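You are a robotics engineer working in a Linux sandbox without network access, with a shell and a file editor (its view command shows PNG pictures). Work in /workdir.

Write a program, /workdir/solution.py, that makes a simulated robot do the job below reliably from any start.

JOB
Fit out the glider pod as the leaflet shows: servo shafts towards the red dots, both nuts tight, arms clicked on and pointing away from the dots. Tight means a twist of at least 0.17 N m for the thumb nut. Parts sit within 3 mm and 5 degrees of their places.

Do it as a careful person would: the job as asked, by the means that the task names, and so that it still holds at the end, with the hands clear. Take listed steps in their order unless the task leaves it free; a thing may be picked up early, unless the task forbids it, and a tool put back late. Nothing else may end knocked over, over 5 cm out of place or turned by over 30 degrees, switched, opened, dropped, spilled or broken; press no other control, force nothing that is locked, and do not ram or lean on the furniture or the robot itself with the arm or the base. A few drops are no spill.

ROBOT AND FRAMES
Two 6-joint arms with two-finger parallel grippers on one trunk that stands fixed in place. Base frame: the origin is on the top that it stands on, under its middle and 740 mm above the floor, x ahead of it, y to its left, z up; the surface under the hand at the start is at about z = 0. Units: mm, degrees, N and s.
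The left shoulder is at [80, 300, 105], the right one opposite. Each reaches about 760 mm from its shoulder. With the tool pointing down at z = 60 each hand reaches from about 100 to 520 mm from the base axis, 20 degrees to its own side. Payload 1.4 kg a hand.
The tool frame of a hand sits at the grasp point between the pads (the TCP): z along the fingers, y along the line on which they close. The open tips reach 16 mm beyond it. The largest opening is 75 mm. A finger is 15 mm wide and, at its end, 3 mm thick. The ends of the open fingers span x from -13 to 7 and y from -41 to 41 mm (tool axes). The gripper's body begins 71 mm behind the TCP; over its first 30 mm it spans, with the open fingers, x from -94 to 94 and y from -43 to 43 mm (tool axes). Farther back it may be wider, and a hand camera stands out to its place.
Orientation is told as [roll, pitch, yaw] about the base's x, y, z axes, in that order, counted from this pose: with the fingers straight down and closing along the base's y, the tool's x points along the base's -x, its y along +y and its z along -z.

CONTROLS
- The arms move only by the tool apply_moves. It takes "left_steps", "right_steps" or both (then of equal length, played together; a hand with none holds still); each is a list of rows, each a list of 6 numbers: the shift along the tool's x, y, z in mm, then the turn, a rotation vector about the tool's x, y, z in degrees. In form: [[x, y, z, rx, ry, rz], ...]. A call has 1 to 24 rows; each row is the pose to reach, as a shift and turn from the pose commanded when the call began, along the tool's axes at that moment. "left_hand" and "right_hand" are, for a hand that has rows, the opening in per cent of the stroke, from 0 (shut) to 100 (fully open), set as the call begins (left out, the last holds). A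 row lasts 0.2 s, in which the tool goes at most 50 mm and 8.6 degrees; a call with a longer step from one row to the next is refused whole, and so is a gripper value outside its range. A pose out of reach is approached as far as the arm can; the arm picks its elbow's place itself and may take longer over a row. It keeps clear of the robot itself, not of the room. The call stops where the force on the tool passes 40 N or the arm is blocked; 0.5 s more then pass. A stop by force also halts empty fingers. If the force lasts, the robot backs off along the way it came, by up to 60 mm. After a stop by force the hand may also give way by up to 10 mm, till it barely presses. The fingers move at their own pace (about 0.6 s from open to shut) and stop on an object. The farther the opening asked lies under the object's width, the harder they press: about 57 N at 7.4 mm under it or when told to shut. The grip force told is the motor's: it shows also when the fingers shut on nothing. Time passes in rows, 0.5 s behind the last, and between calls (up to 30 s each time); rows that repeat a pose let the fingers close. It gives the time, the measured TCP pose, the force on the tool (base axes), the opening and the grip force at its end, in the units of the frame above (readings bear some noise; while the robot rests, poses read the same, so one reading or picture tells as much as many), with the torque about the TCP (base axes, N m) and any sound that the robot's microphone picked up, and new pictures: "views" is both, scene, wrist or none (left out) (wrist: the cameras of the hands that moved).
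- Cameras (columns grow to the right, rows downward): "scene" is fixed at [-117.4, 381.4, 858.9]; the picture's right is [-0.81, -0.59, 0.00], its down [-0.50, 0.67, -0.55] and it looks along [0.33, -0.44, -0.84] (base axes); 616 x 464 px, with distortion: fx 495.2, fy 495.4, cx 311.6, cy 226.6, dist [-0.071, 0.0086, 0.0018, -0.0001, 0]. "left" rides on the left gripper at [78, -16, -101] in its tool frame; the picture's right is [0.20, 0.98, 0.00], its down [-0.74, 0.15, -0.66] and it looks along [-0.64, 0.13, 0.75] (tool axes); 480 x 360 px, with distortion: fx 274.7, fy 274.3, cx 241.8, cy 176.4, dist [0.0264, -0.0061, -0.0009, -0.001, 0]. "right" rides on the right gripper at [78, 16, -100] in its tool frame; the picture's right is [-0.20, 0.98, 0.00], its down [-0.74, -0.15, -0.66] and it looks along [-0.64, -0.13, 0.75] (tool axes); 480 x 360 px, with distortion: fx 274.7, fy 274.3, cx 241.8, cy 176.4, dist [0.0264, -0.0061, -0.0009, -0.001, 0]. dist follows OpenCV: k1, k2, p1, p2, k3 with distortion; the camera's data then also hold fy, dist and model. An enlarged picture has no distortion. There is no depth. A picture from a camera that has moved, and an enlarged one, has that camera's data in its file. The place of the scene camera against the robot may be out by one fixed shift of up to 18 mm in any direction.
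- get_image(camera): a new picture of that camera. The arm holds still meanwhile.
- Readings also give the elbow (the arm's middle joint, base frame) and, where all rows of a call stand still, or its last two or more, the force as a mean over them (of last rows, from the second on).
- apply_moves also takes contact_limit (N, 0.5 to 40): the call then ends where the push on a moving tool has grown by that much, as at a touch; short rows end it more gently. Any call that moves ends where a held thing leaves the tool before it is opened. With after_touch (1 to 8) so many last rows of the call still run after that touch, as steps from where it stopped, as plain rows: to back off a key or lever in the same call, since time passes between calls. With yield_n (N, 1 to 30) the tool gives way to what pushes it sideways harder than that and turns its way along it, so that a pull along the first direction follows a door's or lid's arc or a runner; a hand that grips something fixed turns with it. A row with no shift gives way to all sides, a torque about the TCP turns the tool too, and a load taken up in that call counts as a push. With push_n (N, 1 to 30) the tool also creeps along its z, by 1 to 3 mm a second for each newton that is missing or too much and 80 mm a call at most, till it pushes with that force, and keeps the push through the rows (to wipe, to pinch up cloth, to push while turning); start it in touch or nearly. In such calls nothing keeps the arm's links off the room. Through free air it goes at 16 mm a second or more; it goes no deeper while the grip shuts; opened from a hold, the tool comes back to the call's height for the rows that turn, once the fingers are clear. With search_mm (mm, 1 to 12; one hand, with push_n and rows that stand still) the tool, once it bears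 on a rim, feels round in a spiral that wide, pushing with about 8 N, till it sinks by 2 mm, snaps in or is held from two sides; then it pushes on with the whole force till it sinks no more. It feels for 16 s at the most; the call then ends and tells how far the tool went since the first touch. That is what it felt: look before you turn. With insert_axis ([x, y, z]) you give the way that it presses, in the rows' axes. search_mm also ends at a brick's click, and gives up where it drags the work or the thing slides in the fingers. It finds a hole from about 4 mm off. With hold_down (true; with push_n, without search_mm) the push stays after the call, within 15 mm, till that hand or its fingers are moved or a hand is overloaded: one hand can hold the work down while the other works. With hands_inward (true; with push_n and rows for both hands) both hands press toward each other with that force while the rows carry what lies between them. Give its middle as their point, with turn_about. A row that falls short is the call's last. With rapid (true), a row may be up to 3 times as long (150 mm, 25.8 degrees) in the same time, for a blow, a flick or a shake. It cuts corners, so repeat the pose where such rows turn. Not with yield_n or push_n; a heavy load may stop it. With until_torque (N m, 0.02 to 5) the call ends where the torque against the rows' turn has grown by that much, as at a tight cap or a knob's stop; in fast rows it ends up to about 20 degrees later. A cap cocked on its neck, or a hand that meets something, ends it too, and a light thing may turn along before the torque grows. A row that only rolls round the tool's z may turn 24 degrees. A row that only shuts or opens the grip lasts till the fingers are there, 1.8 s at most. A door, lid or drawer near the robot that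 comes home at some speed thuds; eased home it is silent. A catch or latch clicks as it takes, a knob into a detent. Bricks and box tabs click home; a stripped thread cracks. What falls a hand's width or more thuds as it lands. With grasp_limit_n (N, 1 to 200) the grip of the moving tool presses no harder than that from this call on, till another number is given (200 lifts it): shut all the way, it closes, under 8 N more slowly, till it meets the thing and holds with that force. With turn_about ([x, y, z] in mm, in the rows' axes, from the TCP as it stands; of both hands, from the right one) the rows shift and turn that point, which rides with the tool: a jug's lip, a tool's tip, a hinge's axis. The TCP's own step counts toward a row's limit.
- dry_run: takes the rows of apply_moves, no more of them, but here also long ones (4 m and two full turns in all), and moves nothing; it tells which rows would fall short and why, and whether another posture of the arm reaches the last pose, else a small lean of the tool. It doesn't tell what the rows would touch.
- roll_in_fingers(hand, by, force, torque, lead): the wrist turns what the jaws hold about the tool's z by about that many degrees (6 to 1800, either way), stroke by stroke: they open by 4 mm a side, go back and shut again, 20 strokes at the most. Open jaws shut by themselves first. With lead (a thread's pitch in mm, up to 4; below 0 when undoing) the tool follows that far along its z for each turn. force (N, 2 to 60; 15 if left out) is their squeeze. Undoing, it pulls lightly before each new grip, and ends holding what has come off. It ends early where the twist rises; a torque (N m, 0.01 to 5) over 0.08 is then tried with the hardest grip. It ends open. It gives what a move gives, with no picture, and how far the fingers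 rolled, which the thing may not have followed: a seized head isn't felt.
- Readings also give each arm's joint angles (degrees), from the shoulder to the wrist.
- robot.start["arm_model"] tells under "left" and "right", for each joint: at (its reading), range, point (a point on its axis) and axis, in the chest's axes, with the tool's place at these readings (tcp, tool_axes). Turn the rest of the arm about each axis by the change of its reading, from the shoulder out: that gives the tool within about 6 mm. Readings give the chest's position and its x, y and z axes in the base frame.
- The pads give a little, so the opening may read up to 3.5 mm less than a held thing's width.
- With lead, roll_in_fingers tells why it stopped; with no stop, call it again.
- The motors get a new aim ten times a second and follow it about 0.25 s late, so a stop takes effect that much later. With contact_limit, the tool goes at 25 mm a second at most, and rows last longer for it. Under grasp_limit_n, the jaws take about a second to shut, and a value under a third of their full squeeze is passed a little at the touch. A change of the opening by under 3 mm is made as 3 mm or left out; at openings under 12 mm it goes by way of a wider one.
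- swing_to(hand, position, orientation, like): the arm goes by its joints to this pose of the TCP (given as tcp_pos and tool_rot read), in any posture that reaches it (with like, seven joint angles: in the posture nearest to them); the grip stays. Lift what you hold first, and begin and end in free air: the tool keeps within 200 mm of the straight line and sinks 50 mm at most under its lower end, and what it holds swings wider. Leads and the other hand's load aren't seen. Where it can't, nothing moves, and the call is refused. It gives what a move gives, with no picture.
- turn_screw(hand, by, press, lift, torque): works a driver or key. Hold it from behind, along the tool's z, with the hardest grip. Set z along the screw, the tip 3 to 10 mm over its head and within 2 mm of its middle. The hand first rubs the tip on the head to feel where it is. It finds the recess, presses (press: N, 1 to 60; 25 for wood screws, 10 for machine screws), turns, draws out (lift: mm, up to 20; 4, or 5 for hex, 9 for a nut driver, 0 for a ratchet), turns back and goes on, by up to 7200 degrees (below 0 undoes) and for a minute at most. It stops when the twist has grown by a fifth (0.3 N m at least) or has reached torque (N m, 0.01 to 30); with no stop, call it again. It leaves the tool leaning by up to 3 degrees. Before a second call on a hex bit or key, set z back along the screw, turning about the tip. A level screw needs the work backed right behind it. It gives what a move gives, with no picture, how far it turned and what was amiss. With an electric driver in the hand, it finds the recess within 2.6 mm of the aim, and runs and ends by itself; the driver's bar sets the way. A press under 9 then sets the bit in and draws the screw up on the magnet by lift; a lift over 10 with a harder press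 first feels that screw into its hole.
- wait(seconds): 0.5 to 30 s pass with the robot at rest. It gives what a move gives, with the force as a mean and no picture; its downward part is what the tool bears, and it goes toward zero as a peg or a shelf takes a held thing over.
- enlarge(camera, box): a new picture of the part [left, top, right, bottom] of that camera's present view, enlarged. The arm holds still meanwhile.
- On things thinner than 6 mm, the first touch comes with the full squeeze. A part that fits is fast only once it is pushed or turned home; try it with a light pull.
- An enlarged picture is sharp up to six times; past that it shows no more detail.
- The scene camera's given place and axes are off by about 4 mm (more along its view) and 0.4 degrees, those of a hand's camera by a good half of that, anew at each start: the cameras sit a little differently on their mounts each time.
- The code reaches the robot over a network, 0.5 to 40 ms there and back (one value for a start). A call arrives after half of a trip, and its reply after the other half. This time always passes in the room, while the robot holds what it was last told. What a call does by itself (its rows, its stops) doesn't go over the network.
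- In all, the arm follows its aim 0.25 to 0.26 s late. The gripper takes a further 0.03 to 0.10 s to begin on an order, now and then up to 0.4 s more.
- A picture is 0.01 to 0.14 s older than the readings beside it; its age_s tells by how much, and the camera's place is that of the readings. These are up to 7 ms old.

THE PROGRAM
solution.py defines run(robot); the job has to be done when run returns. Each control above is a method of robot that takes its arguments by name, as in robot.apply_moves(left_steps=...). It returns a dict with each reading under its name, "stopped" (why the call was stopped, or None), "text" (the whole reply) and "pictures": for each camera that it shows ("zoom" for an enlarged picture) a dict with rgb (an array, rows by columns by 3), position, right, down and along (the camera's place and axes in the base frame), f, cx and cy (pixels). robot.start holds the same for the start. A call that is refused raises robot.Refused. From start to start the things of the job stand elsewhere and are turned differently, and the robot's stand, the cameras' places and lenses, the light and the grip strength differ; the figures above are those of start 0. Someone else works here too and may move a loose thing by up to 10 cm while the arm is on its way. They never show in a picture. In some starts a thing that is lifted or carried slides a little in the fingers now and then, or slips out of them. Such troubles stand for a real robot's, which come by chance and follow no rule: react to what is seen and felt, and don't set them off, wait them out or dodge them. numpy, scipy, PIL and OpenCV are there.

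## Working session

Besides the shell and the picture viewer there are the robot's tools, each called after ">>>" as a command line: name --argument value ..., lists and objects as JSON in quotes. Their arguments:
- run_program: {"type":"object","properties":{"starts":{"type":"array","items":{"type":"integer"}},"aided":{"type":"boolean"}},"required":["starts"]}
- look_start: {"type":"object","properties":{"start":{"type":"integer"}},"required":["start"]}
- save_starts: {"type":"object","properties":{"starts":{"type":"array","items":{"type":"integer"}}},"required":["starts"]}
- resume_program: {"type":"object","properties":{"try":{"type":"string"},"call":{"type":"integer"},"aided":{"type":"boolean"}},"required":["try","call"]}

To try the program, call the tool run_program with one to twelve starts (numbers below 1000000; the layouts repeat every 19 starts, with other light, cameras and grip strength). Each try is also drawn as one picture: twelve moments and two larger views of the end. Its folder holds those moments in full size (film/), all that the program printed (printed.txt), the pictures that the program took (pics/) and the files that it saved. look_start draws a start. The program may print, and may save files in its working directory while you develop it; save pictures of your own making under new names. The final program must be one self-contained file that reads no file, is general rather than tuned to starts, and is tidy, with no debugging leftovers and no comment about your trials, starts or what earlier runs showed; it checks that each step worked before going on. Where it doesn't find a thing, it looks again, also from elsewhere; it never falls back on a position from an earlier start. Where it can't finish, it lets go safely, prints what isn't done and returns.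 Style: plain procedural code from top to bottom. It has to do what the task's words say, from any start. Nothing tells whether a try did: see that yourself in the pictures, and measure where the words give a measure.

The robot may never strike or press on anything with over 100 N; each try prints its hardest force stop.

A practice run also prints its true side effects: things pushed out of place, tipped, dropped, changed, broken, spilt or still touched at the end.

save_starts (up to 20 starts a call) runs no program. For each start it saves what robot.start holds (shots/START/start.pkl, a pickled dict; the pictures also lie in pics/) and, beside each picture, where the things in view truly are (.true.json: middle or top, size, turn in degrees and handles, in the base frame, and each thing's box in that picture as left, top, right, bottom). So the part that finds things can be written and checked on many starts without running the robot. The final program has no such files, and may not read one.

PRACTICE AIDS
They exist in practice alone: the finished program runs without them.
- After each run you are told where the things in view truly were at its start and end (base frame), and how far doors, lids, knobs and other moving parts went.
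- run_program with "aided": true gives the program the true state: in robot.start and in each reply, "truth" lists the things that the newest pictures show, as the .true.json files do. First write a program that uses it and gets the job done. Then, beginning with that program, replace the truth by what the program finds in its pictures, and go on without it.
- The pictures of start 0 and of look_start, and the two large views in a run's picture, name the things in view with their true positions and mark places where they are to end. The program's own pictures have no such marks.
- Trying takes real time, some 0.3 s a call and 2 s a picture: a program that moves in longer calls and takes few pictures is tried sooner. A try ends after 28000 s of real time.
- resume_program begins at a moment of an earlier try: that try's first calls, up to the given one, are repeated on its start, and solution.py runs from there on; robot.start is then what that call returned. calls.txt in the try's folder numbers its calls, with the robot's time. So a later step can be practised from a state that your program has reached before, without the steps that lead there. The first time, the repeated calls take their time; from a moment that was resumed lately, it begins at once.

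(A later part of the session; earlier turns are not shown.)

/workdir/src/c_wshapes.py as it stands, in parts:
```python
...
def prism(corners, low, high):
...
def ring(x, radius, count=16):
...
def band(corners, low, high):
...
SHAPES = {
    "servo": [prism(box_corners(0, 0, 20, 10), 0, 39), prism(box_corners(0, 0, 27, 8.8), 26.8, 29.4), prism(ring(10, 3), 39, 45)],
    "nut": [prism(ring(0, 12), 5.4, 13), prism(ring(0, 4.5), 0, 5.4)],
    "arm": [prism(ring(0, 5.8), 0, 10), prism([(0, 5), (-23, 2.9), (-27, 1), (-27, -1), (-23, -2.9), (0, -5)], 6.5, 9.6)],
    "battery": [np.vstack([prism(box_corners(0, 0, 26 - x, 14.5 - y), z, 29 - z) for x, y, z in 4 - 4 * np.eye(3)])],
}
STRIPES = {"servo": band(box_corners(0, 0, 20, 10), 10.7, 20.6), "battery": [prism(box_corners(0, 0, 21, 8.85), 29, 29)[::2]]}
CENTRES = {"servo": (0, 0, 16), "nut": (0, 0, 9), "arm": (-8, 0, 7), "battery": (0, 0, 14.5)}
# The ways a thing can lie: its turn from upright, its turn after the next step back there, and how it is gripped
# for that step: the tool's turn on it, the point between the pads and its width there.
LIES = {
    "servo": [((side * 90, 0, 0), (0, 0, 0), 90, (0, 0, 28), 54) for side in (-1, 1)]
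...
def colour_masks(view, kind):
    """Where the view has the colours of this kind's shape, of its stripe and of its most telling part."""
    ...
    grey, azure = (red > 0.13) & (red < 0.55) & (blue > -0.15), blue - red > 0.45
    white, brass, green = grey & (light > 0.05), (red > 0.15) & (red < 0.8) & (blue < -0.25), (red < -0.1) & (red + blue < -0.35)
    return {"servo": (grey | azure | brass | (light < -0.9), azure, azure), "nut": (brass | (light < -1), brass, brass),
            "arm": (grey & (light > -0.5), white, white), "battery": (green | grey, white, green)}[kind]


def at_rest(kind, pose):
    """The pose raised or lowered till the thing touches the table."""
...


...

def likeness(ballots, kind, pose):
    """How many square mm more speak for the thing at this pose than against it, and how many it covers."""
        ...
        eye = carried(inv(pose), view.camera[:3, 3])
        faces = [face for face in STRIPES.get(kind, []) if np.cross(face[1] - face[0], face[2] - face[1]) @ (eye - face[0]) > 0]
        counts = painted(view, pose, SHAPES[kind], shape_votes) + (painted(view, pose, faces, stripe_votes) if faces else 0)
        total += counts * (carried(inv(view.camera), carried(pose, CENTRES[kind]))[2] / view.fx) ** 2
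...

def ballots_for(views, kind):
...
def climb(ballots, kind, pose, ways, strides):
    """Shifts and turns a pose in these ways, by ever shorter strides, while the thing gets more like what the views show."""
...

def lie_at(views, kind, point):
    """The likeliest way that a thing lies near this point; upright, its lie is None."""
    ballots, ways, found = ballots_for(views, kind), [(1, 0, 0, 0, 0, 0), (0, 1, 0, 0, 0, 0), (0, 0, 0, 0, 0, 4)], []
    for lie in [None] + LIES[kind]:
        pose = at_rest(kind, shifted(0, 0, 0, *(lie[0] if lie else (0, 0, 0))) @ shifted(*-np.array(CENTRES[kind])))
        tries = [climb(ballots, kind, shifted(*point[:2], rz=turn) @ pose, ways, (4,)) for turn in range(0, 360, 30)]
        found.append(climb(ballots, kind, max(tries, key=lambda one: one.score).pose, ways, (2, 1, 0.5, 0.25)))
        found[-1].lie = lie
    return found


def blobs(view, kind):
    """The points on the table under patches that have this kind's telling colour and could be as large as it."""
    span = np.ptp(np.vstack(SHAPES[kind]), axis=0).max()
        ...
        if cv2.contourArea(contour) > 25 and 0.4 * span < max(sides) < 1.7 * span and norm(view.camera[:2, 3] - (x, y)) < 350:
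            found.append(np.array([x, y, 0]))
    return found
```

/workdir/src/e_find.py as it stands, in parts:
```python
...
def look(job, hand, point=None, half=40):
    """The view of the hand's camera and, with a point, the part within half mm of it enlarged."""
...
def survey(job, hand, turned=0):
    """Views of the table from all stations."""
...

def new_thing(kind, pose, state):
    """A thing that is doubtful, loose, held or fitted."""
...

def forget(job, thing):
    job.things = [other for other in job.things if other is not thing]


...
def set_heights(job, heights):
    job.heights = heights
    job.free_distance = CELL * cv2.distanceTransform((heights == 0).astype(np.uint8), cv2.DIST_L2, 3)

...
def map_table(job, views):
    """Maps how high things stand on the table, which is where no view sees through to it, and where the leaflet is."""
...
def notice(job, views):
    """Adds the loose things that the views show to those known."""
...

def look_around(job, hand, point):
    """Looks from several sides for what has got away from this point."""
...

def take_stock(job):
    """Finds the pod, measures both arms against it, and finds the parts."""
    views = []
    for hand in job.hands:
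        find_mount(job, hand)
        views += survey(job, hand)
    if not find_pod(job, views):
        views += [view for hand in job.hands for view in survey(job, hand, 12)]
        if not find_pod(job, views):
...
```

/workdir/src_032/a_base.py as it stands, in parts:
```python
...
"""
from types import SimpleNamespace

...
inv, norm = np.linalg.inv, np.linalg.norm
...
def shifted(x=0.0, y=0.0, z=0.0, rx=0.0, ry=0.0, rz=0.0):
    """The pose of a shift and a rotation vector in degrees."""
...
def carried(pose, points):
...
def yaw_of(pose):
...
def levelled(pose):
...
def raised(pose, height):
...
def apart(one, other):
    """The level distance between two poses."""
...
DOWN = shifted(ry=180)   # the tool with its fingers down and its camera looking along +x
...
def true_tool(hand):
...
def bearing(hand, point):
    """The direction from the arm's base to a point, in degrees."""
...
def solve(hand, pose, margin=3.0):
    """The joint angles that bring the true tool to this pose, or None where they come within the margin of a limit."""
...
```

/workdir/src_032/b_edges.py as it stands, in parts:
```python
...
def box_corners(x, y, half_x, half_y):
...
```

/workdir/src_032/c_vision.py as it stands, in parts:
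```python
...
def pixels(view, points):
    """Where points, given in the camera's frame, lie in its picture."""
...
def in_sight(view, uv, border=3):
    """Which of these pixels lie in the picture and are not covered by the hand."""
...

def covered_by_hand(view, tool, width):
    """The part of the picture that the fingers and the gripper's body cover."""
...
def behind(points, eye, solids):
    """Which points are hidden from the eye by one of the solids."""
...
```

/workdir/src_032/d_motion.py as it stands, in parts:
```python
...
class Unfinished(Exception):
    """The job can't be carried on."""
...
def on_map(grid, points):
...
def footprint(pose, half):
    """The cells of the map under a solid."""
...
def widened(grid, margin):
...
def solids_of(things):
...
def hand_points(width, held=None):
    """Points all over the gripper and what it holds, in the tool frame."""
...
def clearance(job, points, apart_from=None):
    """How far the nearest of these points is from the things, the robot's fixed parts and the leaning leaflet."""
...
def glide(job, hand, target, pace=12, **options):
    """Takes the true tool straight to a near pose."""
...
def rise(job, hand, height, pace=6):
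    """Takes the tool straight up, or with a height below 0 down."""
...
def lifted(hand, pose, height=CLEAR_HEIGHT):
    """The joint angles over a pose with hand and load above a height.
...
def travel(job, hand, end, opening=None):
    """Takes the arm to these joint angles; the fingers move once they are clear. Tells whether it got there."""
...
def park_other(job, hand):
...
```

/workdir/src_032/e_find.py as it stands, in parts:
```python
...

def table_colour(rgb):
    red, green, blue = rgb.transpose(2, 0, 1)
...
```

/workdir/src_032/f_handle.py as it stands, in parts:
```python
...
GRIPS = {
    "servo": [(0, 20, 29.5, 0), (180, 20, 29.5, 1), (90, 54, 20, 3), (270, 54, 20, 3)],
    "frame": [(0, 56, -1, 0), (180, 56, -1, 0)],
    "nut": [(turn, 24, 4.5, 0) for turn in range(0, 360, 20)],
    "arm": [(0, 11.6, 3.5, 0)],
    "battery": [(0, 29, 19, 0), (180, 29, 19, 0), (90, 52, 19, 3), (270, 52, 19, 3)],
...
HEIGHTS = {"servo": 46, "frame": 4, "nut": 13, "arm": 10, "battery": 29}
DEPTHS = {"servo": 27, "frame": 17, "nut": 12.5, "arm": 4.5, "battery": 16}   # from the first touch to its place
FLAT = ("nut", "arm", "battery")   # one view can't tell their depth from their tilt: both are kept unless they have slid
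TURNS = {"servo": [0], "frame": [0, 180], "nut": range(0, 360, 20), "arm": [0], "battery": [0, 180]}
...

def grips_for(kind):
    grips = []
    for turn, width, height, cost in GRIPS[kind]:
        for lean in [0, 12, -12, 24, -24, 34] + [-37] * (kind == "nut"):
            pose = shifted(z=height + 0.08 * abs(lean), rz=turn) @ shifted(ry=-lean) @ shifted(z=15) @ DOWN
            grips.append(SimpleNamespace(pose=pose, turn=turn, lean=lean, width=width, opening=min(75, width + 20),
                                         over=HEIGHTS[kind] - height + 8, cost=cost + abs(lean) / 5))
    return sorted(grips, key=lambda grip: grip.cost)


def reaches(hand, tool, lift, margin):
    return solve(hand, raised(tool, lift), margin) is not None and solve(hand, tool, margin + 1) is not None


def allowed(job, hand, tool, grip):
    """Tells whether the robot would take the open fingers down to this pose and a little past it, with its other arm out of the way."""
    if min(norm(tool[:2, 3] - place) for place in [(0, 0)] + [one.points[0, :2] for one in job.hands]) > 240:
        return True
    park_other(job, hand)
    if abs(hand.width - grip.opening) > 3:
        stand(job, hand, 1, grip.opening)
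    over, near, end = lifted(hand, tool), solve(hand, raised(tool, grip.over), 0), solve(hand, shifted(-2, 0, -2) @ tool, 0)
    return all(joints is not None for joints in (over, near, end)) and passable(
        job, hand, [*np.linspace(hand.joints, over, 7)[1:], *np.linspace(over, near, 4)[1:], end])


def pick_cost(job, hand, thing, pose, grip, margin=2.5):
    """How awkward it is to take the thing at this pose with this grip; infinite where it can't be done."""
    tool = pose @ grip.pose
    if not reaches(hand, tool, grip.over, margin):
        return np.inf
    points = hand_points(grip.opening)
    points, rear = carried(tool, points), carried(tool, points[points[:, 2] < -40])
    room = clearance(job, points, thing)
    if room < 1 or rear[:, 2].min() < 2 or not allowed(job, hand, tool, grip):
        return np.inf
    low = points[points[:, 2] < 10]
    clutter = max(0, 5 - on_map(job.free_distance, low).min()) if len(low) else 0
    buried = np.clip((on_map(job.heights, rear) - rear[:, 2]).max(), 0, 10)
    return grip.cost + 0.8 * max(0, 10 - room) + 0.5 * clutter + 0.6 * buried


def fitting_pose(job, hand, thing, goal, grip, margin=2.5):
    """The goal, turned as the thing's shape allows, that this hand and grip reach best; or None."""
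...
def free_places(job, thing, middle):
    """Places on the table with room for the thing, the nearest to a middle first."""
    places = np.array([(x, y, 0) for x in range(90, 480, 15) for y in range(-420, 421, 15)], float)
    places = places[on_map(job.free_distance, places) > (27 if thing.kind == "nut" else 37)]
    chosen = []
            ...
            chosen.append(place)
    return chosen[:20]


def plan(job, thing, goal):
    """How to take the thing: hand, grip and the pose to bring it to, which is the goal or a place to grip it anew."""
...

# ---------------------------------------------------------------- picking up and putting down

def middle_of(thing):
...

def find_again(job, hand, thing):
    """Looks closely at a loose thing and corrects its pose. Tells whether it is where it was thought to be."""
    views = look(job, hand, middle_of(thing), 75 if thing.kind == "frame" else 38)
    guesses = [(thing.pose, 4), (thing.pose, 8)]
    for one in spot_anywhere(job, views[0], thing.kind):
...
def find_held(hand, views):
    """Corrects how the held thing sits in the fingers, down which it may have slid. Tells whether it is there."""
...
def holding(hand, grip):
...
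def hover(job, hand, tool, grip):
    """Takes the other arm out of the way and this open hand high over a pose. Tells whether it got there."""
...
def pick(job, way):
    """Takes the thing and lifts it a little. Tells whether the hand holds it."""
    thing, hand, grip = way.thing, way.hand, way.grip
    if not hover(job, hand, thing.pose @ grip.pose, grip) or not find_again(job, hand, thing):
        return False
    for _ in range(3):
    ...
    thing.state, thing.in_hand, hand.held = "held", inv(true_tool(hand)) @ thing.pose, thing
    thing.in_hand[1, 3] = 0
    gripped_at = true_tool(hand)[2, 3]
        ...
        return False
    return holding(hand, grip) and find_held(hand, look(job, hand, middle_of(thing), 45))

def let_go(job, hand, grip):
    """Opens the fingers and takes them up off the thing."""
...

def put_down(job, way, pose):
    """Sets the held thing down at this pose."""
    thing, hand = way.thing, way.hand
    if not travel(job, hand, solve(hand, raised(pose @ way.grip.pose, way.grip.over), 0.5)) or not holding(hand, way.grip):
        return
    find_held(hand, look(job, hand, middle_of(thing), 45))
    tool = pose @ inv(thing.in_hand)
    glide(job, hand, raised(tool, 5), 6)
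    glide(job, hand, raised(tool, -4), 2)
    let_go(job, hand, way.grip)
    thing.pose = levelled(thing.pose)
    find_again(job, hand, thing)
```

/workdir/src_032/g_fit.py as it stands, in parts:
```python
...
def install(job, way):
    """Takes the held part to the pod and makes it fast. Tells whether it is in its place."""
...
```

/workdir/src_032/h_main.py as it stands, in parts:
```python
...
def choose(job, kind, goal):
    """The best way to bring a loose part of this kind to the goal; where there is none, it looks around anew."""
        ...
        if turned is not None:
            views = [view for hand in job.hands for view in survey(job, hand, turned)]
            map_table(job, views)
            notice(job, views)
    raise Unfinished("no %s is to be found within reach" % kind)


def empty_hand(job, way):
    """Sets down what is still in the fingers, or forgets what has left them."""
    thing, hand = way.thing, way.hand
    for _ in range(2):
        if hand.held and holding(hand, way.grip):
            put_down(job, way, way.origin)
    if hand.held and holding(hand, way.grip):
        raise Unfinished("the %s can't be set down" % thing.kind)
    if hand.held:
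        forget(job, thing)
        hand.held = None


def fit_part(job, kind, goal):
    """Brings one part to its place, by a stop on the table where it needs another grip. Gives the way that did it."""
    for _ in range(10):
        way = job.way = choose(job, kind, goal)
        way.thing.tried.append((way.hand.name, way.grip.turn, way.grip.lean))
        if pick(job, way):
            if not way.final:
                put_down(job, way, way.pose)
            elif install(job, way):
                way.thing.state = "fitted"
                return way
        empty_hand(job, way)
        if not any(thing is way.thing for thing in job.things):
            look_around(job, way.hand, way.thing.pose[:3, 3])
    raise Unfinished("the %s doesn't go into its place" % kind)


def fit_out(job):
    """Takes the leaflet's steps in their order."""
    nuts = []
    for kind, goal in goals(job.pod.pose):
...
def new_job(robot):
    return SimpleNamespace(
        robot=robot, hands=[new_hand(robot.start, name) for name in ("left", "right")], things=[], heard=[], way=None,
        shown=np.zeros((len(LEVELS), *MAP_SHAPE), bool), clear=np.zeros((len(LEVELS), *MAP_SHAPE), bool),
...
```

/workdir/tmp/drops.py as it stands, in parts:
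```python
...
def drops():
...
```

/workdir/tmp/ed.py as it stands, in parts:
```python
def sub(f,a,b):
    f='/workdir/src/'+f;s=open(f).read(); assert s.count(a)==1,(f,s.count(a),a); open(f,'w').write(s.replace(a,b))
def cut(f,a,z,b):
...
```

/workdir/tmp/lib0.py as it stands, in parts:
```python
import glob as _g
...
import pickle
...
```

View /workdir/tmp/a.png

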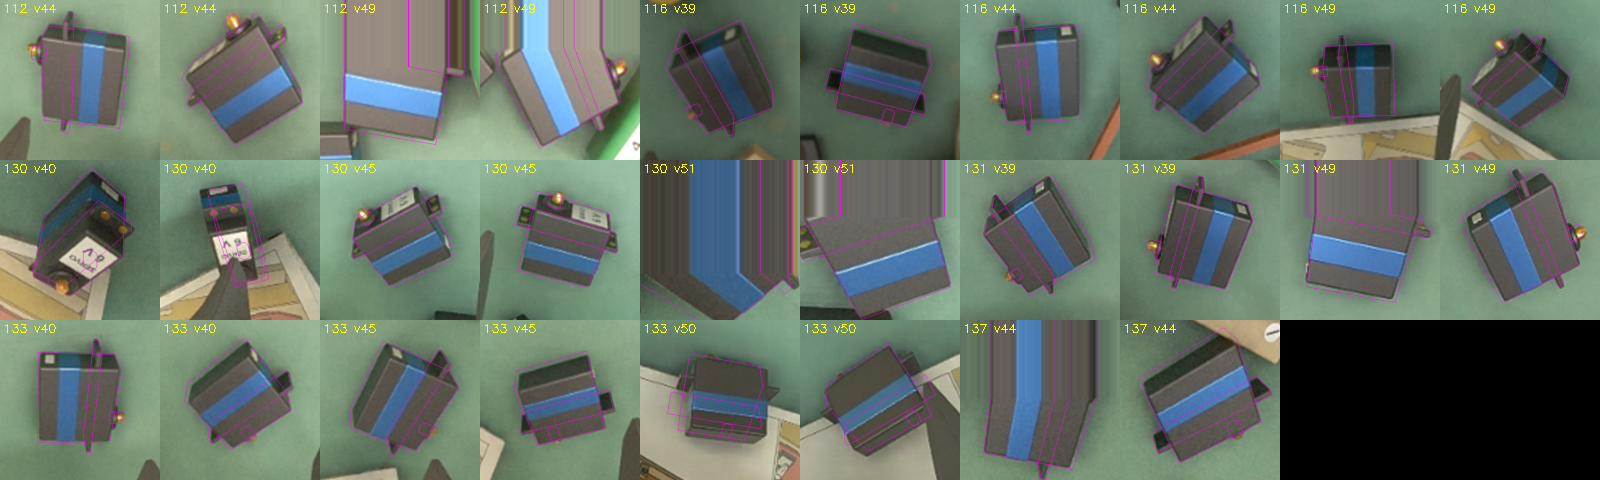

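```bash
cd /workdir && python - <<'E'
import sys;sys.path.insert(0,'tmp')
from ed import *
f='c_wshapes.py'
cut(f,'STRIPES =','CENTRES','''STRIPES = {
    "servo": band(box_corners(0, 0, 20, 10), 10.7, 20.6), "battery": [prism(box_corners(0, 0, 21, 8.85), 29, 29)[::2]],
    "nut": [prism(ring(0, 2.85), 0, 13)[1::2], prism(ring(0, 2.85)[::-1], 0, 13)[::2]], "arm": [prism(ring(0, 2.6)[::-1], 0, 0)[::2]],
}
''')
sub(f,'STRIPES.get(kind, [])','STRIPES[kind]')
cut(f,'    return {"servo": (grey','def at_rest','''    hollow = cv2.morphologyEx(light, cv2.MORPH_BLACKHAT, np.ones((round(view.fx / 50) * 2 + 1,) * 2, np.uint8))
    return {"servo": (grey | azure | brass | (light < -0.9), azure, azure), "nut": (brass | (hollow > 0.3), hollow > 0.3, brass),
            "arm": (grey & (light > -0.5), hollow > 0.1, white), "battery": (green | grey, white, green)}[kind]


''')
E
cd tmp; cat > t_msk.py <<'E'
from drops import *
ims=[]
for d in drops():
    if len(d['views'])<2 or d['kind'] not in('nut','arm') or d['i'] not in (59,61,66,65,72,78,82,75,71): continue
    kind=d['kind'];v=d['views'][0][1];v=SimpleNamespace(**{**vars(v),'rgb':v.rgb.astype(np.float32)})
    ps=[p for p in blobs(v,kind) if norm(p[:2]-d['place'][:2])<65]
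    if not ps: continue
    u=tuple(map(float,pixels(v,carried(inv(v.camera),min(ps,key=lambda p:norm(p-d['place']))+(0,0,8)))))
    m=np.dstack(colour_masks(v,kind)).astype(np.uint8)*255
    ims+=[cv2.getRectSubPix(x,(160,160),u) for x in (bright(v.rgb),m)]
tile(ims,10)
E
OMP_NUM_THREADS=1 python t_msk.py; cp a.png b.png; for k in nut arm; do OMP_NUM_THREADS=1 python t_lie.py $k 1 | cut -c1-90 | grep -v "no blob"; done
```

```text
116 59 1.0s up:1014 0,35:976 0,180:930 0,90:737 sh 0.94 | true (0.0, array([-12.7,  25.3, 
130 61 0.8s up:1036 0,35:991 0,180:949 0,90:749 sh 0.97 | true (0.0, array([-8.3, 22.7, -0
133 61 0.7s up:988 0,35:955 0,180:928 0,90:750 sh 0.91 | true (0.0, array([ 1.9,  5.2, -0.
133 66 0.8s 0,180:895 up:805 0,35:771 0,90:701 sh 0.84 | true (180.0, array([ 3.6,  1.9, -
137 60 0.7s up:1050 0,180:1002 0,35:1000 0,90:769 sh 0.98 | true (0.0, array([ 4. ,  4.3, 
137 65 0.8s 0,180:1104 up:991 0,35:936 0,90:733 sh 0.99 | true (180.0, array([ 3.9,  4. , 
112 68 0.9s up:578 0,-16:534 0,-180:469 -90,0:465 90,0:462 sh 0.94 | true (0.0, array([6.2
112 74 1.1s -90,0:426 0,-16:330 0,-180:313 up:313 90,0:308 sh 0.86 | true (90.0, array([7.
112 79 0.9s 90,0:538 0,-180:455 0,-16:441 up:436 -90,0:394 sh 0.93 | true (90.0, array([4.
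116 70 1.0s up:606 0,-16:564 0,-180:501 -90,0:475 90,0:460 sh 0.99 | true (0.0, array([-36
116 75 1.1s 90,0:445 up:397 0,-16:391 -90,0:366 0,-180:328 sh 0.83 | true (0.0, array([  9
130 72 0.9s 0,-180:636 0,-16:593 up:590 -90,0:512 90,0:483 sh 0.90 | true (179.0, array([-
130 78 1.0s -90,0:480 up:370 0,-16:361 90,0:331 0,-180:328 sh 0.92 | true (90.0, array([-8
131 67 0.9s up:584 0,-16:537 0,-180:474 -90,0:462 90,0:456 sh 0.96 | true (0.0, array([7.5
131 73 1.0s 0,-16:321 up:316 0,-180:280 90,0:255 -90,0:237 sh 0.97 | true (12.0, array([ 1
131 78 1.1s 0,-180:592 0,-16:526 up:520 -90,0:509 90,0:502 sh 0.90 | true (179.0, array([1
133 72 1.1s up:559 0,-16:511 90,0:448 0,-180:447 -90,0:446 sh 0.91 | true (0.0, array([-1.
133 82 1.0s 0,-180:537 0,-16:515 up:476 -90,0:424 90,0:410 sh 0.88 | true (179.0, array([2
137 71 0.8s 0,-16:590 up:551 0,-180:524 90,0:499 -90,0:464 sh 0.97 | true (16.0, array([4.
137 76 0.7s 0,-180:612 0,-16:555 up:510 -90,0:443 90,0:439 sh 0.96 | true (179.0, array([3
```

View /workdir/tmp/b.png

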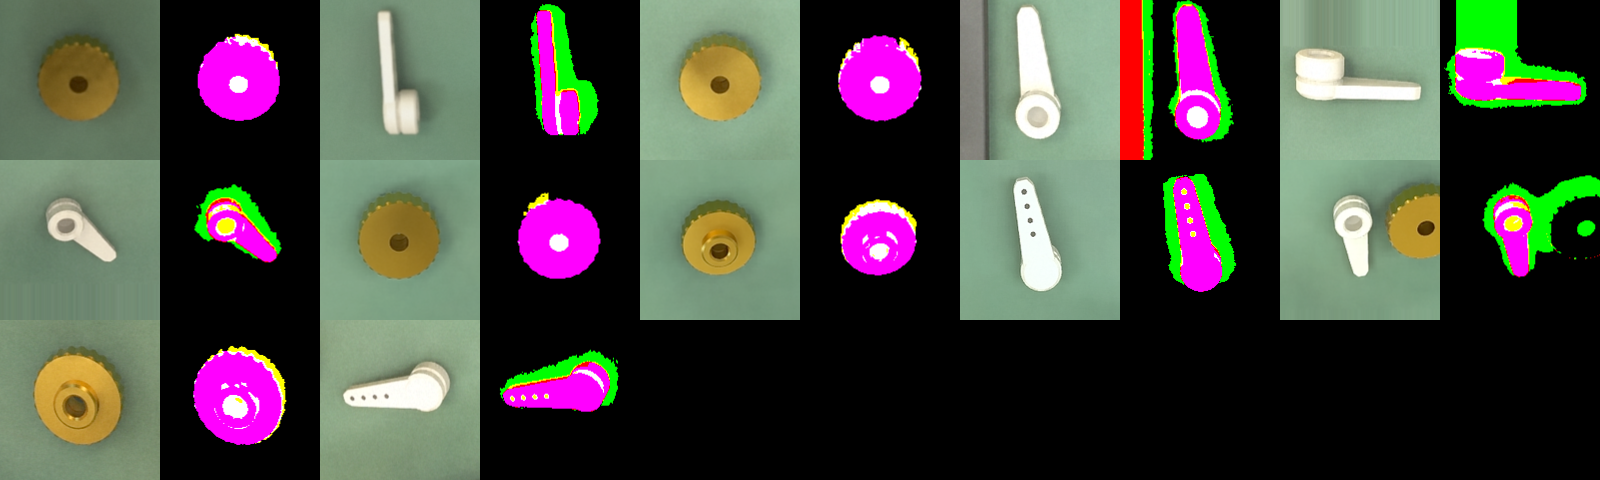

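```bash
cd /workdir && python - <<'E'
import sys;sys.path.insert(0,'tmp')
from ed import *
f='c_wshapes.py'
sub(f,'prism(ring(0, 4.5), 0, 5.4)','prism(ring(0, 4.8), 0, 5.4)')
cut(f,'# The ways a thing can lie','def table_colour','''Lie = namedtuple("Lie", "turn after grip_turn grip_at width")
# The ways a thing can lie: its turn from upright, its turn when it is let go on its way back there, and how it is
# gripped for that step: the tool's turn on it, the point between the pads and its width there.
LIES = {
    "servo": [Lie((side * 90, 0, 0), (0, 0, 0), 90, (0, 0, 28), 54) for side in (-1, 1)]
    + [Lie((0, side * 76, 0), (0, 0, 0), 0, (-side * 4, 0, 22), 20) for side in (-1, 1)],
    "nut": [Lie((0, turn, 0), (0, after, 0), 0, (0, 0, 9.2), 24) for turn, after in ((35, 0), (90, 8), (180, 95))],
    "arm": [Lie((side * 90, 0, 0), (side * 10, 0, 0), 90, (-10.5, 0, 8), 33) for side in (-1, 1)]
    + [Lie((0, turn, 0), (0, after, 0), 0, (0, 0, 5), 11.6) for turn, after in ((-16, 2), (-180, -86))],
    "battery": [Lie((turn, 0, 0), (turn - 82, 0, 0), 90, (0, 0, 14.5), 52) for turn in (90, 180)]
    + [Lie((0, 90, 0), (0, 8, 0), 0, (0, 0, 14.5), 29)],
}


''')
sub(f,"(red > 0.15) & (red < 0.8) & (blue < -0.25)","(red > 0) & (red < 0.8) & (blue < -0.22)")
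cut(f,'def at_rest','def likeness','''def at_rest(kind, turn):
    """The pose of a thing that touches the table with this turn from upright, with its centre over the origin."""
    pose = shifted(0, 0, 0, *turn) @ shifted(*-np.array(CENTRES[kind]))
    return raised(pose, -carried(pose, np.vstack(SHAPES[kind]))[:, 2].min())


def painted(view, pose, pieces, votes):
    """The sum of the votes in the pixels that these pieces cover, and their number."""
    mask = np.zeros(votes.shape, np.uint8)
    for piece in pieces:
        corners = 16 * pixels(view, carried(inv(view.camera) @ pose, piece))
        cv2.fillConvexPoly(mask, cv2.convexHull(corners.astype(np.int32)), 1, shift=4)
    cast = votes[mask > 0]
    return np.array([cast.sum(), np.count_nonzero(cast)])


''')
sub(f,"painted(view, pose, SHAPES[kind], shape_votes) + (painted(view, pose, faces, stripe_votes) if faces else 0)","painted(view, pose, SHAPES[kind], shape_votes) + painted(view, pose, faces, stripe_votes)")
cut(f,'def lie_at','def blobs','''def lie_at(views, kind, point):
    """The likeliest way that a thing lies near this point. Upright, on the table or on a holder, its lie is None."""
    ballots, ways, found = ballots_for(views, kind), [(1, 0, 0, 0, 0, 0), (0, 1, 0, 0, 0, 0), (0, 0, 0, 0, 0, 4)], []
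    for lie, floor in [(None, floor) for floor in (0, 8, 16)] + [(lie, 0) for lie in LIES[kind]]:
        pose = at_rest(kind, lie.turn if lie else (0, 0, 0))
        tries = [climb(ballots, kind, shifted(*point[:2], floor, rz=turn) @ pose, ways, (4,)) for turn in range(0, 360, 30)]
        found.append(climb(ballots, kind, max(tries, key=lambda one: one.score).pose, ways, (2, 1, 0.5, 0.25)))
        found[-1].lie = lie
    return max(found, key=lambda one: one.score)


''')
sub('a_base.py','from types import','from collections import namedtuple\nfrom types import')

f='e_find.py'
cut(f,'def new_thing','def forget','''def new_thing(kind, pose, state, lie=None):
    """A thing that is doubtful, loose, held or fitted."""
    return SimpleNamespace(kind=kind, pose=pose, state=state, lie=lie, score=0, in_hand=None)


''')
sub(f,'''    job.heights = heights
''','''    job.heights, job.wide_heights = heights, widened(heights, 8)
''')
cut(f,'def look_around','def take_stock','''def circle_round(job, hand, point, height, opening):
    """The views of a point from three sides."""
    park_other(job, hand)
    tools = [shifted(*point[:2], height, rz=bearing(hand, point) + roll) @ shifted(-45) @ DOWN for roll in (-75, 0, 75)]
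    return [look(job, hand, point, 55) for tool in tools if travel(job, hand, lifted(hand, tool), opening)]


def examine(job, hand, kind, point):
    """Looks closely at what lies at this point, and adds it to the things if it is of this kind."""
    views = [enlarged for _, enlarged in circle_round(job, hand, point, 110, 75)]
    one = lie_at(views, kind, point) if views else None
    if one and one.share > 0.6:
        job.things = [thing for thing in job.things if thing.state != "doubtful" or apart(thing.pose, one.pose) > 25]
        job.things.append(new_thing(kind, one.pose, "loose", one.lie))
        job.things[-1].score = np.inf if one.lie else 0


def search(job, hand, kind, views):
    """Examines what the views show of this kind's colour and shape apart from the known things, and notices the rest."""
    tried = []
    for view in views if kind in LIES else []:
        for point in blobs(view, kind):
            known = [(pose, half + 3) for pose, half in solids_of(job.things)]
            if behind(point[None], view.camera[:3, 3], known)[0] or any(norm(point - other) < 20 for other in tried):
                continue
            tried.append(point)
            one = lie_at(sorted(views, key=lambda other: -sight_of(other, point))[:3], kind, point)
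            if one.share > 0.55:
                examine(job, hand, kind, carried(one.pose, CENTRES[kind]))
    notice(job, views)


def look_around(job, hand, thing):
    """Finds out where and how a thing lies that has got away, or may have tumbled."""
    if thing.lie or thing.kind in LIES and thing.pose[2, 3] < 6:
        forget(job, thing)
    point = thing.pose[:3, 3] * (1, 1, 0)
    search(job, hand, thing.kind, [whole for whole, _ in circle_round(job, hand, point, 135, 4)])


''')
sub(f,'''sorted(views, key=lambda other: -sight_of(other, point))[:3], kind, point)''','''[other for other in views if shows(other, point)][:4] or [view], kind, point)''')
sub('c_wshapes.py','found.append(np.array([x, y, 0]))','found.append(np.array([x, y, CENTRES[kind][2]]))')
sub('c_wshapes.py','The points on the table under patches that','The middles of the patches that')
sub('c_vision.py','def covered_by_hand','''def shows(view, point):
    seen = carried(inv(view.camera), point)
    return seen[2] > 20 and in_sight(view, pixels(view, seen))


def covered_by_hand''')

f='f_handle.py'
cut(f,'def grips_for','def reaches','''def grips_for(kind):
    grips = []
    for turn, width, height, cost in GRIPS[kind]:
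        for lean in [0, 12, -12, 24, -24, 34] + [-37] * (kind == "nut"):
            pose = shifted(z=height + 0.08 * abs(lean), rz=turn) @ shifted(ry=-lean) @ shifted(z=15) @ DOWN
            grips.append(SimpleNamespace(pose=pose, turn=turn, lean=lean, width=width, opening=min(75, width + 20),
                                         over=HEIGHTS[kind] - height + 8, cost=cost + abs(lean) / 5))
    return sorted(grips, key=lambda grip: grip.cost)


def turning_grips(kind, lie):
    """The grips for a tumbled thing. They close along the axis to turn it about, with the pads' lowest corner under that."""
    pose, grips = at_rest(kind, lie.turn), []
    x, y, z = carried(pose, lie.grip_at)
    tips, top = max(0.8, z - 7), carried(pose, np.vstack(SHAPES[kind]))[:, 2].max()
    for turn in (lie.grip_turn, lie.grip_turn + 180):
        for lean in (0, 15, -15, 25, -25, 34, -34, 42, 50):
            tool = shifted(x, y, tips, rz=turn) @ shifted(ry=-lean) @ DOWN @ shifted(-np.clip(lean / 6, -4.4, 4.4), 0, -15)
            grips.append(SimpleNamespace(pose=inv(pose) @ tool, turn=turn, lean=lean, width=lie.width,
                                         opening=min(75, lie.width + 20), over=top - tips + 8, cost=abs(lean) / 10))
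    return grips


''')
cut(f,'def pick_cost','def fitting_pose','''def pick_cost(job, hand, thing, pose, grip, margin=2.5):
    """How awkward it is to take the thing at this pose with this grip; infinite where it can't be done."""
    tool, points = pose @ grip.pose, hand_points(grip.opening)
    points, rear = carried(tool, points), carried(tool, points[points[:, 2] < -20])
    if rear[:, 2].min() < 2 or not reaches(hand, tool, grip.over, margin):
        return np.inf
    room = clearance(job, points, thing)
    if room < 1 or not allowed(job, hand, tool, grip):
        return np.inf
    low = points[points[:, 2] < 10]
    clutter = max(0, 5 - on_map(job.free_distance, low).min()) if len(low) else 0
    buried = np.clip((on_map(job.wide_heights, rear) - rear[:, 2]).max(), 0, 10)
    return grip.cost + 0.8 * max(0, 10 - room) + 0.5 * clutter + 0.6 * buried


''')
cut(f,'def plan(','# ---------------------------------------------------------------- picking up','''def ranked(job, thing, pose, grips):
    """The cost, hand and grip of all that can take the thing at this pose, the best first; what was tried counts less."""
    holds = [(pick_cost(job, hand, thing, pose, grip) + 3 * job.tried.count((hand.name, grip.turn, grip.lean)), hand, grip)
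             for hand in job.hands for grip in grips]
    return sorted((one for one in holds if one[0] < np.inf), key=lambda one: one[0])


def put_downs(job, thing, holds, turn, places):
    """The ways to take the thing by one of these holds and set it down at one of the places with this turn from upright."""
    for place in places:
        for cost, hand, grip in holds:
            for roll in (0, 45, -45, 90, -90):
                pose = at_rest(thing.kind, turn)
                pose = shifted(*place, rz=bearing(hand, place) + roll - yaw_of(pose @ grip.pose @ DOWN)) @ pose
                if pick_cost(job, hand, thing, pose, grip, 4) < grip.cost + 3:
                    yield SimpleNamespace(thing=thing, hand=hand, grip=grip, pose=pose, final=False, cost=cost + 20)


def plan_turn(job, thing):
    """How to turn a tumbled thing toward upright or, where there is no room for that, to bring it to where there is."""
    grips, after = turning_grips(thing.kind, thing.lie), thing.lie.after
    holds, places = ranked(job, thing, thing.pose, grips), free_places(job, thing, thing.pose[:3, 3])
    for way in put_downs(job, thing, [one for one in holds if one[0] < 10], after, places):
        return way
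    for way in put_downs(job, thing, holds[:3], thing.lie.turn, places):
        roomy = [(cost, hand, grip) for cost, hand, grip in ranked(job, thing, way.pose, grips) if cost < grip.cost + 2]
        if any(put_downs(job, thing, roomy, after, places[:4])):
            return way
    return None


def plan(job, thing, goal):
    """How to take the thing: hand, grip and the pose to bring it to, which is the goal or a place to grip it anew."""
    if thing.lie:
        return plan_turn(job, thing)
    grips = grips_for(thing.kind)
    holds = ranked(job, thing, thing.pose, grips)
    for cost, hand, grip in holds:
        pose = fitting_pose(job, hand, thing, goal, grip)
        if pose is not None:
            return SimpleNamespace(thing=thing, hand=hand, grip=grip, pose=pose, final=True, cost=cost)
    if thing.kind == "frame":
        return None
    fitting = [(hand, grip) for hand in job.hands for grip in grips
               if not grip.lean and fitting_pose(job, hand, thing, goal, grip, 4) is not None]
    places = free_places(job, thing, (thing.pose[:3, 3] + goal[:3, 3]) / 2 - (60, 0, 0))
    for way in put_downs(job, thing, holds[:3], (0, 0, 0), places):
        if any(pick_cost(job, hand, thing, way.pose, grip, 7) < 3.5 for hand, grip in fitting):
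            return way
    return None


''')
sub(f,'''def find_again(job, hand, thing):
    """Looks closely at a loose thing and corrects its pose. Tells whether it is where it was thought to be."""
    views = look(job, hand, middle_of(thing), 75 if thing.kind == "frame" else 38)
''','''def find_tumbled(view, thing):
    """Corrects a tumbled thing's pose across the line of sight. Tells whether it is where it was thought to be."""
    if not shows(view, middle_of(thing)):
        return True
    ways = [(*axis, 0, 0, 0) for axis in view.camera[:3, :2].T]
    one = climb(ballots_for([view], thing.kind), thing.kind, thing.pose, ways, (2, 1, 0.5))
    thing.pose = one.pose
    return one.share > 0.4


def find_again(job, hand, thing):
    """Looks closely at a loose thing and corrects its pose. Tells whether it is where it was thought to be."""
    views = look(job, hand, middle_of(thing), 75 if thing.kind == "frame" else 38)
    if thing.lie:
        return find_tumbled(views[1], thing)
''')
sub(f,'''    forget(job, thing)
    notice(job, views[:1])
''','''    forget(job, thing)
''')
sub(f,'''    if not hover(job, hand, thing.pose @ grip.pose, grip) or not find_again(job, hand, thing):
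''','''    if not hover(job, hand, thing.pose @ grip.pose, grip) or not thing.lie and not find_again(job, hand, thing):
''')
sub(f,'thing.in_hand[1, 3] = 0','thing.in_hand[1, 3] = inv(grip.pose)[1, 3]   # the fingers have centred it')
sub(f,'return holding(hand, grip) and find_held(hand, look(job, hand, middle_of(thing), 45))','return holding(hand, grip) and (bool(thing.lie) or find_held(hand, look(job, hand, middle_of(thing), 45)))')
cut(f,'def put_down(',None,'''def put_down(job, way, pose):
    """Sets the held thing down at this pose, unless the hand lands on something first. Tells whether it is upright there."""
    thing, hand = way.thing, way.hand
    if not travel(job, hand, solve(hand, raised(pose @ way.grip.pose, way.grip.over), 0.5)) or hand.width < SHUT:
        return False
    if not thing.lie:
        find_held(hand, look(job, hand, middle_of(thing), 45))
    tool = pose @ inv(thing.in_hand)
    if not glide(job, hand, raised(tool, 5), 6) and hand.width < SHUT:
        return False
    glide(job, hand, raised(tool, -4), 2)
    if true_tool(hand)[2, 3] > tool[2, 3] + 4 and pose is not way.origin:
        set_heights(job, np.maximum(job.heights, 5.0 * footprint(pose, np.full(3, 10))))   # this place isn't chosen again
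        rise(job, hand, way.grip.over)
        return False
    let_go(job, hand, way.grip)
    if thing.lie:
        return False
    thing.pose = levelled(thing.pose)
    return find_again(job, hand, thing)
''')
sub(f,'FLAT = (','SHUT = 3   # under this opening the fingers are empty\nFLAT = (')
sub(f,'''    places = places[on_map(job.free_distance, places) > (27 if thing.kind == "nut" else 37)]''','''    places = places[on_map(job.free_distance, places) > (27 if thing.kind in ("nut", "arm") else 37)]''')

f='h_main.py'
cut(f,'''            views = [view for hand in job.hands for view in survey(job, hand, turned)]''','    raise Unfinished("no %s','''            for hand in job.hands:
                views = survey(job, hand, turned)
                map_table(job, views)
                search(job, hand, kind, views)
''')
cut(f,'def empty_hand','def fit_out','''def empty_hand(job, way):
    """Sets down what is still in the fingers, or forgets what has left them."""
    thing, hand = way.thing, way.hand
    for _ in range(2):
        if hand.held and hand.width > SHUT:
            put_down(job, way, way.origin)
    if hand.held and hand.width > SHUT:
        raise Unfinished("the %s can't be set down" % thing.kind)
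    if hand.held:
        forget(job, thing)
        hand.held = None


def fit_part(job, kind, goal):
    """Brings one part to its place, by stops on the table where it needs another grip. Gives the way that did it."""
    job.tried = []
    for _ in range(14):
        way = job.way = choose(job, kind, goal)
        if not pick(job, way):
            job.tried.append((way.hand.name, way.grip.turn, way.grip.lean))
        elif way.final and install(job, way):
            way.thing.state = "fitted"
            return way
        elif way.final:
            job.tried.append((way.hand.name, way.grip.turn, way.grip.lean))
        elif put_down(job, way, way.pose):
            continue
        empty_hand(job, way)
        look_around(job, way.hand, way.thing)
    raise Unfinished("the %s doesn't go into its place" % kind)


''')
sub(f,'heard=[], way=None,','heard=[], tried=[], way=None,')
E
./build.sh
cat > tmp/t_turn.py <<'E'
from lib0 import *
import sys,time
job,_=pickle.load(open(sorted(_g.glob('/workdir/runs/025_start%s/ck_*.pkl'%sys.argv[1]),key=lambda s:int(s.split('_')[-1][:-4]))[0],'rb'))
job.tried=[];set_heights(job,job.heights)
for t in job.things: t.lie=None
allowed=lambda *a:True
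rng=np.random.default_rng(0)
for kind in LIES:
    for lie in LIES[kind]:
        out=[];t0=time.time()
        for k in range(5):
            th=new_thing(kind,np.eye(4),'loose',lie)
            p=free_places(job,th,np.array([rng.uniform(120,380),rng.uniform(-350,350),0]))[0]
            th.pose=shifted(*p,rz=rng.uniform(0,360))@at_rest(kind,lie.turn);job.things.append(th)
            w=plan_turn(job,th);forget(job,th)
            out.append('none' if w is None else '%s%d%s'%('move' if abs(w.pose[2,:3]-th.pose[2,:3]).max()<0.01 else 'T',w.grip.lean,'(%d)'%apart(w.pose,th.pose)))
        print(kind,lie.turn,' '.join(out),'%.1fs'%((time.time()-t0)/5),flush=True)
E
cd tmp; OMP_NUM_THREADS=1 python t_turn.py 140
```

```text
1716 solution.pyTraceback (most recent call last):
  File "/workdir/tmp/t_turn.py", line 3, in <module>
    job,_=pickle.load(open(sorted(_g.glob('/workdir/runs/025_start%s/ck_*.pkl'%sys.argv[1]),key=lambda s:int(s.split('_')[-1][:-4]))[0],'rb'))
                                  ^^
NameError: name '_g' is not defined
```

```bash
cd /workdir/tmp; sed -i 's/_g.glob/glob.glob/; s/import sys,time/import sys,time,glob/' t_turn.py; OMP_NUM_THREADS=1 python t_turn.py 140
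```

```text
Traceback (most recent call last):
  File "/workdir/tmp/t_turn.py", line 15, in <module>
    w=plan_turn(job,th);forget(job,th)
  File "<string>", line 1280, in plan_turn
  File "<string>", line 1261, in ranked
  File "<string>", line 1228, in pick_cost
  File "<string>", line 1217, in allowed
  File "<string>", line 755, in passable
AttributeError: 'NoneType' object has no attribute 'dry_run'
```

```bash
cd /workdir/tmp; sed -i 's/^allowed=.*/import lib0;lib0.allowed=lambda *a:True/' t_turn.py; OMP_NUM_THREADS=1 python t_turn.py 140
```

```text
servo (-90, 0, 0) none none move0(205) move15(197) none 8.4s
servo (90, 0, 0) none none none none move15(238) 3.6s
servo (0, -76, 0) T34(118) T-25(118) move0(40) move0(19) move0(20) 0.9s
servo (0, 76, 0) T50(101) T50(150) move0(37) move0(65) move0(19) 2.1s
nut (0, 35, 0) T0(81) T15(5) T0(5) T0(5) T0(82) 0.6s
nut (0, 90, 0) move0(53) move25(99) move0(74) T-34(128) T-34(9) 1.9s
nut (0, 180, 0) none none none move0(94) move15(120) 10.8s
arm (-90, 0, 0) move0(31) none move15(90) move15(94) none 5.2s
arm (90, 0, 0) move0(10) move25(107) move15(209) move15(17) move25(86) 5.1s
arm (0, -16, 0) T0(2) T15(1) T0(11) none T0(15) 0.7s
arm (0, -180, 0) none move15(10) none none none 15.1s
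battery (90, 0, 0) move15(85) move0(247) move15(239) none none 10.5s
battery (180, 0, 0) move15(162) none T-34(196) move0(123) T-34(158) 7.8s
battery (0, 90, 0) T-34(47) T50(110) T50(56) move0(94) T42(163) 2.9s
```

```bash
cd /workdir/tmp; cat > t_turn2.py <<'E'
from lib0 import *
import glob
job,_=pickle.load(open(sorted(glob.glob('/workdir/runs/025_start140/ck_*.pkl'),key=lambda s:int(s.split('_')[-1][:-4]))[0],'rb'))
for kind in LIES:
    for lie in LIES[kind][-3:]:
        o=[]
        for g in turning_grips(kind,lie):
            P=hand_points(g.opening);R=P[:,2]<-20
            a,b=[carried(at_rest(kind,t)@g.pose,P) for t in (lie.turn,lie.after)]
            if b[:,2].min()>-6: o.append('%d/%d:%d,%d,%d'%(g.turn,g.lean,a[R,2].min(),b[R,2].min(),b[~R,2].min()))
        print(kind,lie.turn,' '.join(o))
h=job.hands[1]
for lean in (50,42,-34,-44,-56,58):
  print('lean',lean)
  for roll in (0,45,70,90,110):
    print('  roll',roll,[r for r in range(120,521,40) if reaches(h,shifted(h.points[0,0]+r,h.points[0,1],3,rz=roll)@shifted(ry=-lean)@shifted(z=15)@DOWN,20,4)])
E
OMP_NUM_THREADS=1 python t_turn2.py
```

```text
servo (90, 0, 0) 90/42:29,0,20 90/50:8,16,21 270/-34:8,10,18
servo (0, -76, 0) 0/34:53,4,13 0/42:48,20,14 0/50:27,35,15 180/-25:42,16,12 180/-34:27,41,13
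servo (0, 76, 0) 0/-25:42,16,12 0/-34:27,41,13 180/34:53,4,13 180/42:48,20,14 180/50:27,35,15
nut (0, 35, 0) 0/0:43,32,0 0/15:40,7,0 0/-15:31,37,0 0/-25:23,41,1 0/-34:8,43,3 180/0:43,4,0 180/15:40,25,0 180/25:38,34,1 180/34:35,42,3 180/42:30,42,3 180/50:9,41,2
nut (0, 90, 0) 0/-34:10,13,0 180/42:31,-3,2 180/50:10,13,3
nut (0, 180, 0) 0/-34:6,8,3 180/50:6,10,6
arm (90, 0, 0) 90/42:27,0,1 90/50:6,16,3 270/-34:6,18,0
arm (0, -16, 0) 0/0:40,24,-1 0/15:38,37,0 0/-15:29,6,-1 0/25:36,39,0 0/34:32,37,0 0/42:27,35,0 0/50:6,32,-1 180/0:40,35,-2 180/15:38,31,-2 180/-15:29,39,0 180/25:36,24,-1 180/-25:21,34,0 180/34:32,0,-1 180/-34:6,27,0
arm (0, -180, 0) 0/50:6,6,20 180/-34:6,-1,17
battery (90, 0, 0) 90/42:34,2,8 90/50:13,19,9 270/-25:27,-5,5 270/-34:12,19,6
battery (180, 0, 0) 90/42:34,2,8 90/50:13,19,9 270/-25:27,-5,5 270/-34:12,19,6
battery (0, 90, 0) 0/-25:39,-3,7 0/-34:24,21,8 180/42:45,4,10 180/50:24,21,11
lean 50
  roll 0 [360, 400, 440, 480, 520]
  roll 45 [280, 320, 360, 400, 440, 480, 520]
  roll 70 [200, 240, 280, 320, 360, 400, 440, 480, 520]
  roll 90 [400]
  roll 110 []
lean 42
  roll 0 [320, 360, 400, 440, 480, 520]
  roll 45 [280, 320, 360, 400, 440, 480, 520]
  roll 70 [160, 200, 240, 280, 320, 360, 400, 440, 480, 520]
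  roll 90 [280, 320, 360, 400, 440]
  roll 110 []
lean -34
  roll 0 [120, 160, 200]
  roll 45 [120, 160, 200, 240, 280]
  roll 70 [120, 160, 200, 240, 280, 320, 360]
  roll 90 [120, 160, 200, 240, 280, 320, 360, 400, 440]
  roll 110 [160, 200, 240, 280, 320, 360, 400, 440, 480, 520]
lean -44
  roll 0 [120, 160]
  roll 45 [120, 160, 200]
  roll 70 [120, 160, 200, 240, 280, 320]
  roll 90 [120, 160, 200, 240, 280, 320, 360, 400, 440]
  roll 110 [160, 200, 240, 280, 320, 360, 400, 440, 480, 520]
lean -56
  roll 0 []
  roll 45 [120]
  roll 70 [120, 160, 200, 240]
  roll 90 [120, 160, 200, 240, 280, 320, 360, 400]
  roll 110 [120, 160, 200, 240, 280, 320, 360, 400, 440, 480, 520]
lean 58
  roll 0 [400, 440, 480, 520]
  roll 45 [320, 360, 400, 440, 480, 520]
  roll 70 [240, 280, 320, 360, 400, 440, 480, 520]
  roll 90 []
  roll 110 []
```

```bash
cd /workdir && python - <<'E'
import sys;sys.path.insert(0,'tmp')
from ed import *
f='f_handle.py'
cut(f,'def pick_cost','def fitting_pose','''def pick_cost(job, hand, thing, pose, grip, margin=2.5, most=np.inf):
    """How awkward it is to take the thing at this pose with this grip; infinite where it can't be done, or passes the most."""
    tool, points = pose @ grip.pose, hand_points(grip.opening)
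    points, rear = carried(tool, points), carried(tool, points[points[:, 2] < -20])
    low = points[points[:, 2] < 10]
    clutter = max(0, 5 - on_map(job.free_distance, low).min()) if len(low) else 0
    cost = 0.5 * clutter + 0.6 * np.clip((on_map(job.wide_heights, rear) - rear[:, 2]).max(), 0, 10)
    if rear[:, 2].min() < 2 or cost > most or not reaches(hand, tool, grip.over, margin):
        return np.inf
    room = clearance(job, points, thing)
    cost += 0.8 * max(0, 10 - room)
    return grip.cost + cost if room > 1 and cost <= most and allowed(job, hand, tool, grip) else np.inf


''')
cut(f,'def ranked','def plan(','''def ranked(job, thing, pose, grips, most=np.inf):
    """The cost, hand and grip of all that can take the thing at this pose, the best first; what has failed counts less."""
    holds = [(pick_cost(job, hand, thing, pose, grip, most=most) + 3 * job.tried.count((hand.name, grip.turn, grip.lean)), hand, grip)
             for hand in job.hands for grip in grips]
    return sorted((one for one in holds if one[0] < np.inf), key=lambda one: one[0])


def put_downs(job, thing, holds, turn, places):
    """The ways to take the thing by one of these holds and set it down at one of the places with this turn from upright."""
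    resting = at_rest(thing.kind, turn)
    for place in places:
        for cost, hand, grip in holds:
            for roll in (0, 45, -45, 70, -70, 95, -95):
                pose = shifted(*place, rz=bearing(hand, place) + roll - yaw_of(resting @ grip.pose @ DOWN)) @ resting
                if pick_cost(job, hand, thing, pose, grip, 4, 2.9) < np.inf:
                    yield SimpleNamespace(thing=thing, hand=hand, grip=grip, pose=pose, final=False, cost=cost + 20)


def plan_turn(job, thing):
    """How to turn a tumbled thing toward upright or, where there is no room for that, to bring it to where there is."""
    grips, after = turning_grips(thing.kind, thing.lie), thing.lie.after
    turning = [grip for grip in grips if carried(at_rest(thing.kind, after) @ grip.pose, hand_points(75))[:, 2].min() > -1.5]
    places = free_places(job, thing, thing.pose[:3, 3])
    for way in put_downs(job, thing, ranked(job, thing, thing.pose, turning, 3), after, places):
        return way
    for way in put_downs(job, thing, ranked(job, thing, thing.pose, grips)[:2], thing.lie.turn, places):
        if any(put_downs(job, thing, ranked(job, thing, way.pose, turning, 1), after, places)):
            return way
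    return None


''')
sub(f,"if any(pick_cost(job, hand, thing, way.pose, grip, 7) < 3.5 for hand, grip in fitting):","if any(pick_cost(job, hand, thing, way.pose, grip, 7, 3) < 3.5 for hand, grip in fitting):")
sub(f,"    return chosen[:20]","    return chosen[:30]")
E
cd tmp; OMP_NUM_THREADS=1 python t_turn.py 140 & OMP_NUM_THREADS=1 python t_turn.py 112 > o2.txt; wait; cat o2.txt
```

```text
servo (-90, 0, 0) none none move0(104) move15(150) move0(134) 1.3s
servo (90, 0, 0) none none move0(47) none move15(14) 0.8s
servo (0, -76, 0) T34(134) move15(67) move0(21) T34(215) move0(20) 0.8s
servo (0, 76, 0) T42(15) T-25(62) move0(38) move0(25) move0(10) 0.9s
nut (0, 35, 0) move0(5) T15(5) T0(48) T0(5) move0(47) 0.8s
nut (0, 90, 0) move0(8) move25(99) move0(54) T-34(6) move0(7) 0.8s
nut (0, 180, 0) move15(0) move0(60) move-15(87) move0(94) move15(60) 0.9s
arm (-90, 0, 0) move0(31) move25(13) move0(102) move15(95) none 1.0s
arm (90, 0, 0) move0(56) move15(28) move0(53) move0(17) move25(85) 0.8s
arm (0, -16, 0) T15(5) move15(13) T34(6) none T-15(14) 0.6s
arm (0, -180, 0) move0(131) none move0(59) move0(44) move0(146) 2.6s
battery (90, 0, 0) move15(40) move0(247) move34(134) move0(8) move15(14) 0.9s
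battery (180, 0, 0) move15(142) move15(47) move25(120) move15(0) move0(0) 0.8s
battery (0, 90, 0) move0(28) T42(295) T42(90) move0(11) T42(84) 0.7s
servo (-90, 0, 0) move0(38) none none none move0(60) 0.9s
servo (90, 0, 0) none none none T50(16) none 0.7s
servo (0, -76, 0) T34(12) move0(120) move0(128) move0(120) move0(2) 0.6s
servo (0, 76, 0) T34(5) move0(148) move0(153) move0(19) move0(17) 0.6s
nut (0, 35, 0) T0(5) T15(5) move0(165) none move0(164) 1.2s
nut (0, 90, 0) move25(263) move0(320) move0(318) move15(420) T-34(7) 0.9s
nut (0, 180, 0) none none none move15(324) none 1.4s
arm (-90, 0, 0) none none none none none 1.0s
arm (90, 0, 0) none move0(50) T-34(11) move0(318) move15(248) 1.0s
arm (0, -16, 0) move0(16) move34(51) T15(6) none move-15(13) 0.6s
arm (0, -180, 0) move0(0) move15(33) move0(12) move25(15) move25(502) 0.7s
battery (90, 0, 0) move25(6) none move34(71) move25(429) move25(505) 0.8s
battery (180, 0, 0) move0(0) none none move0(0) move0(0) 0.7s
battery (0, 90, 0) move0(24) move0(253) move0(389) move0(287) move15(15) 0.6s
```

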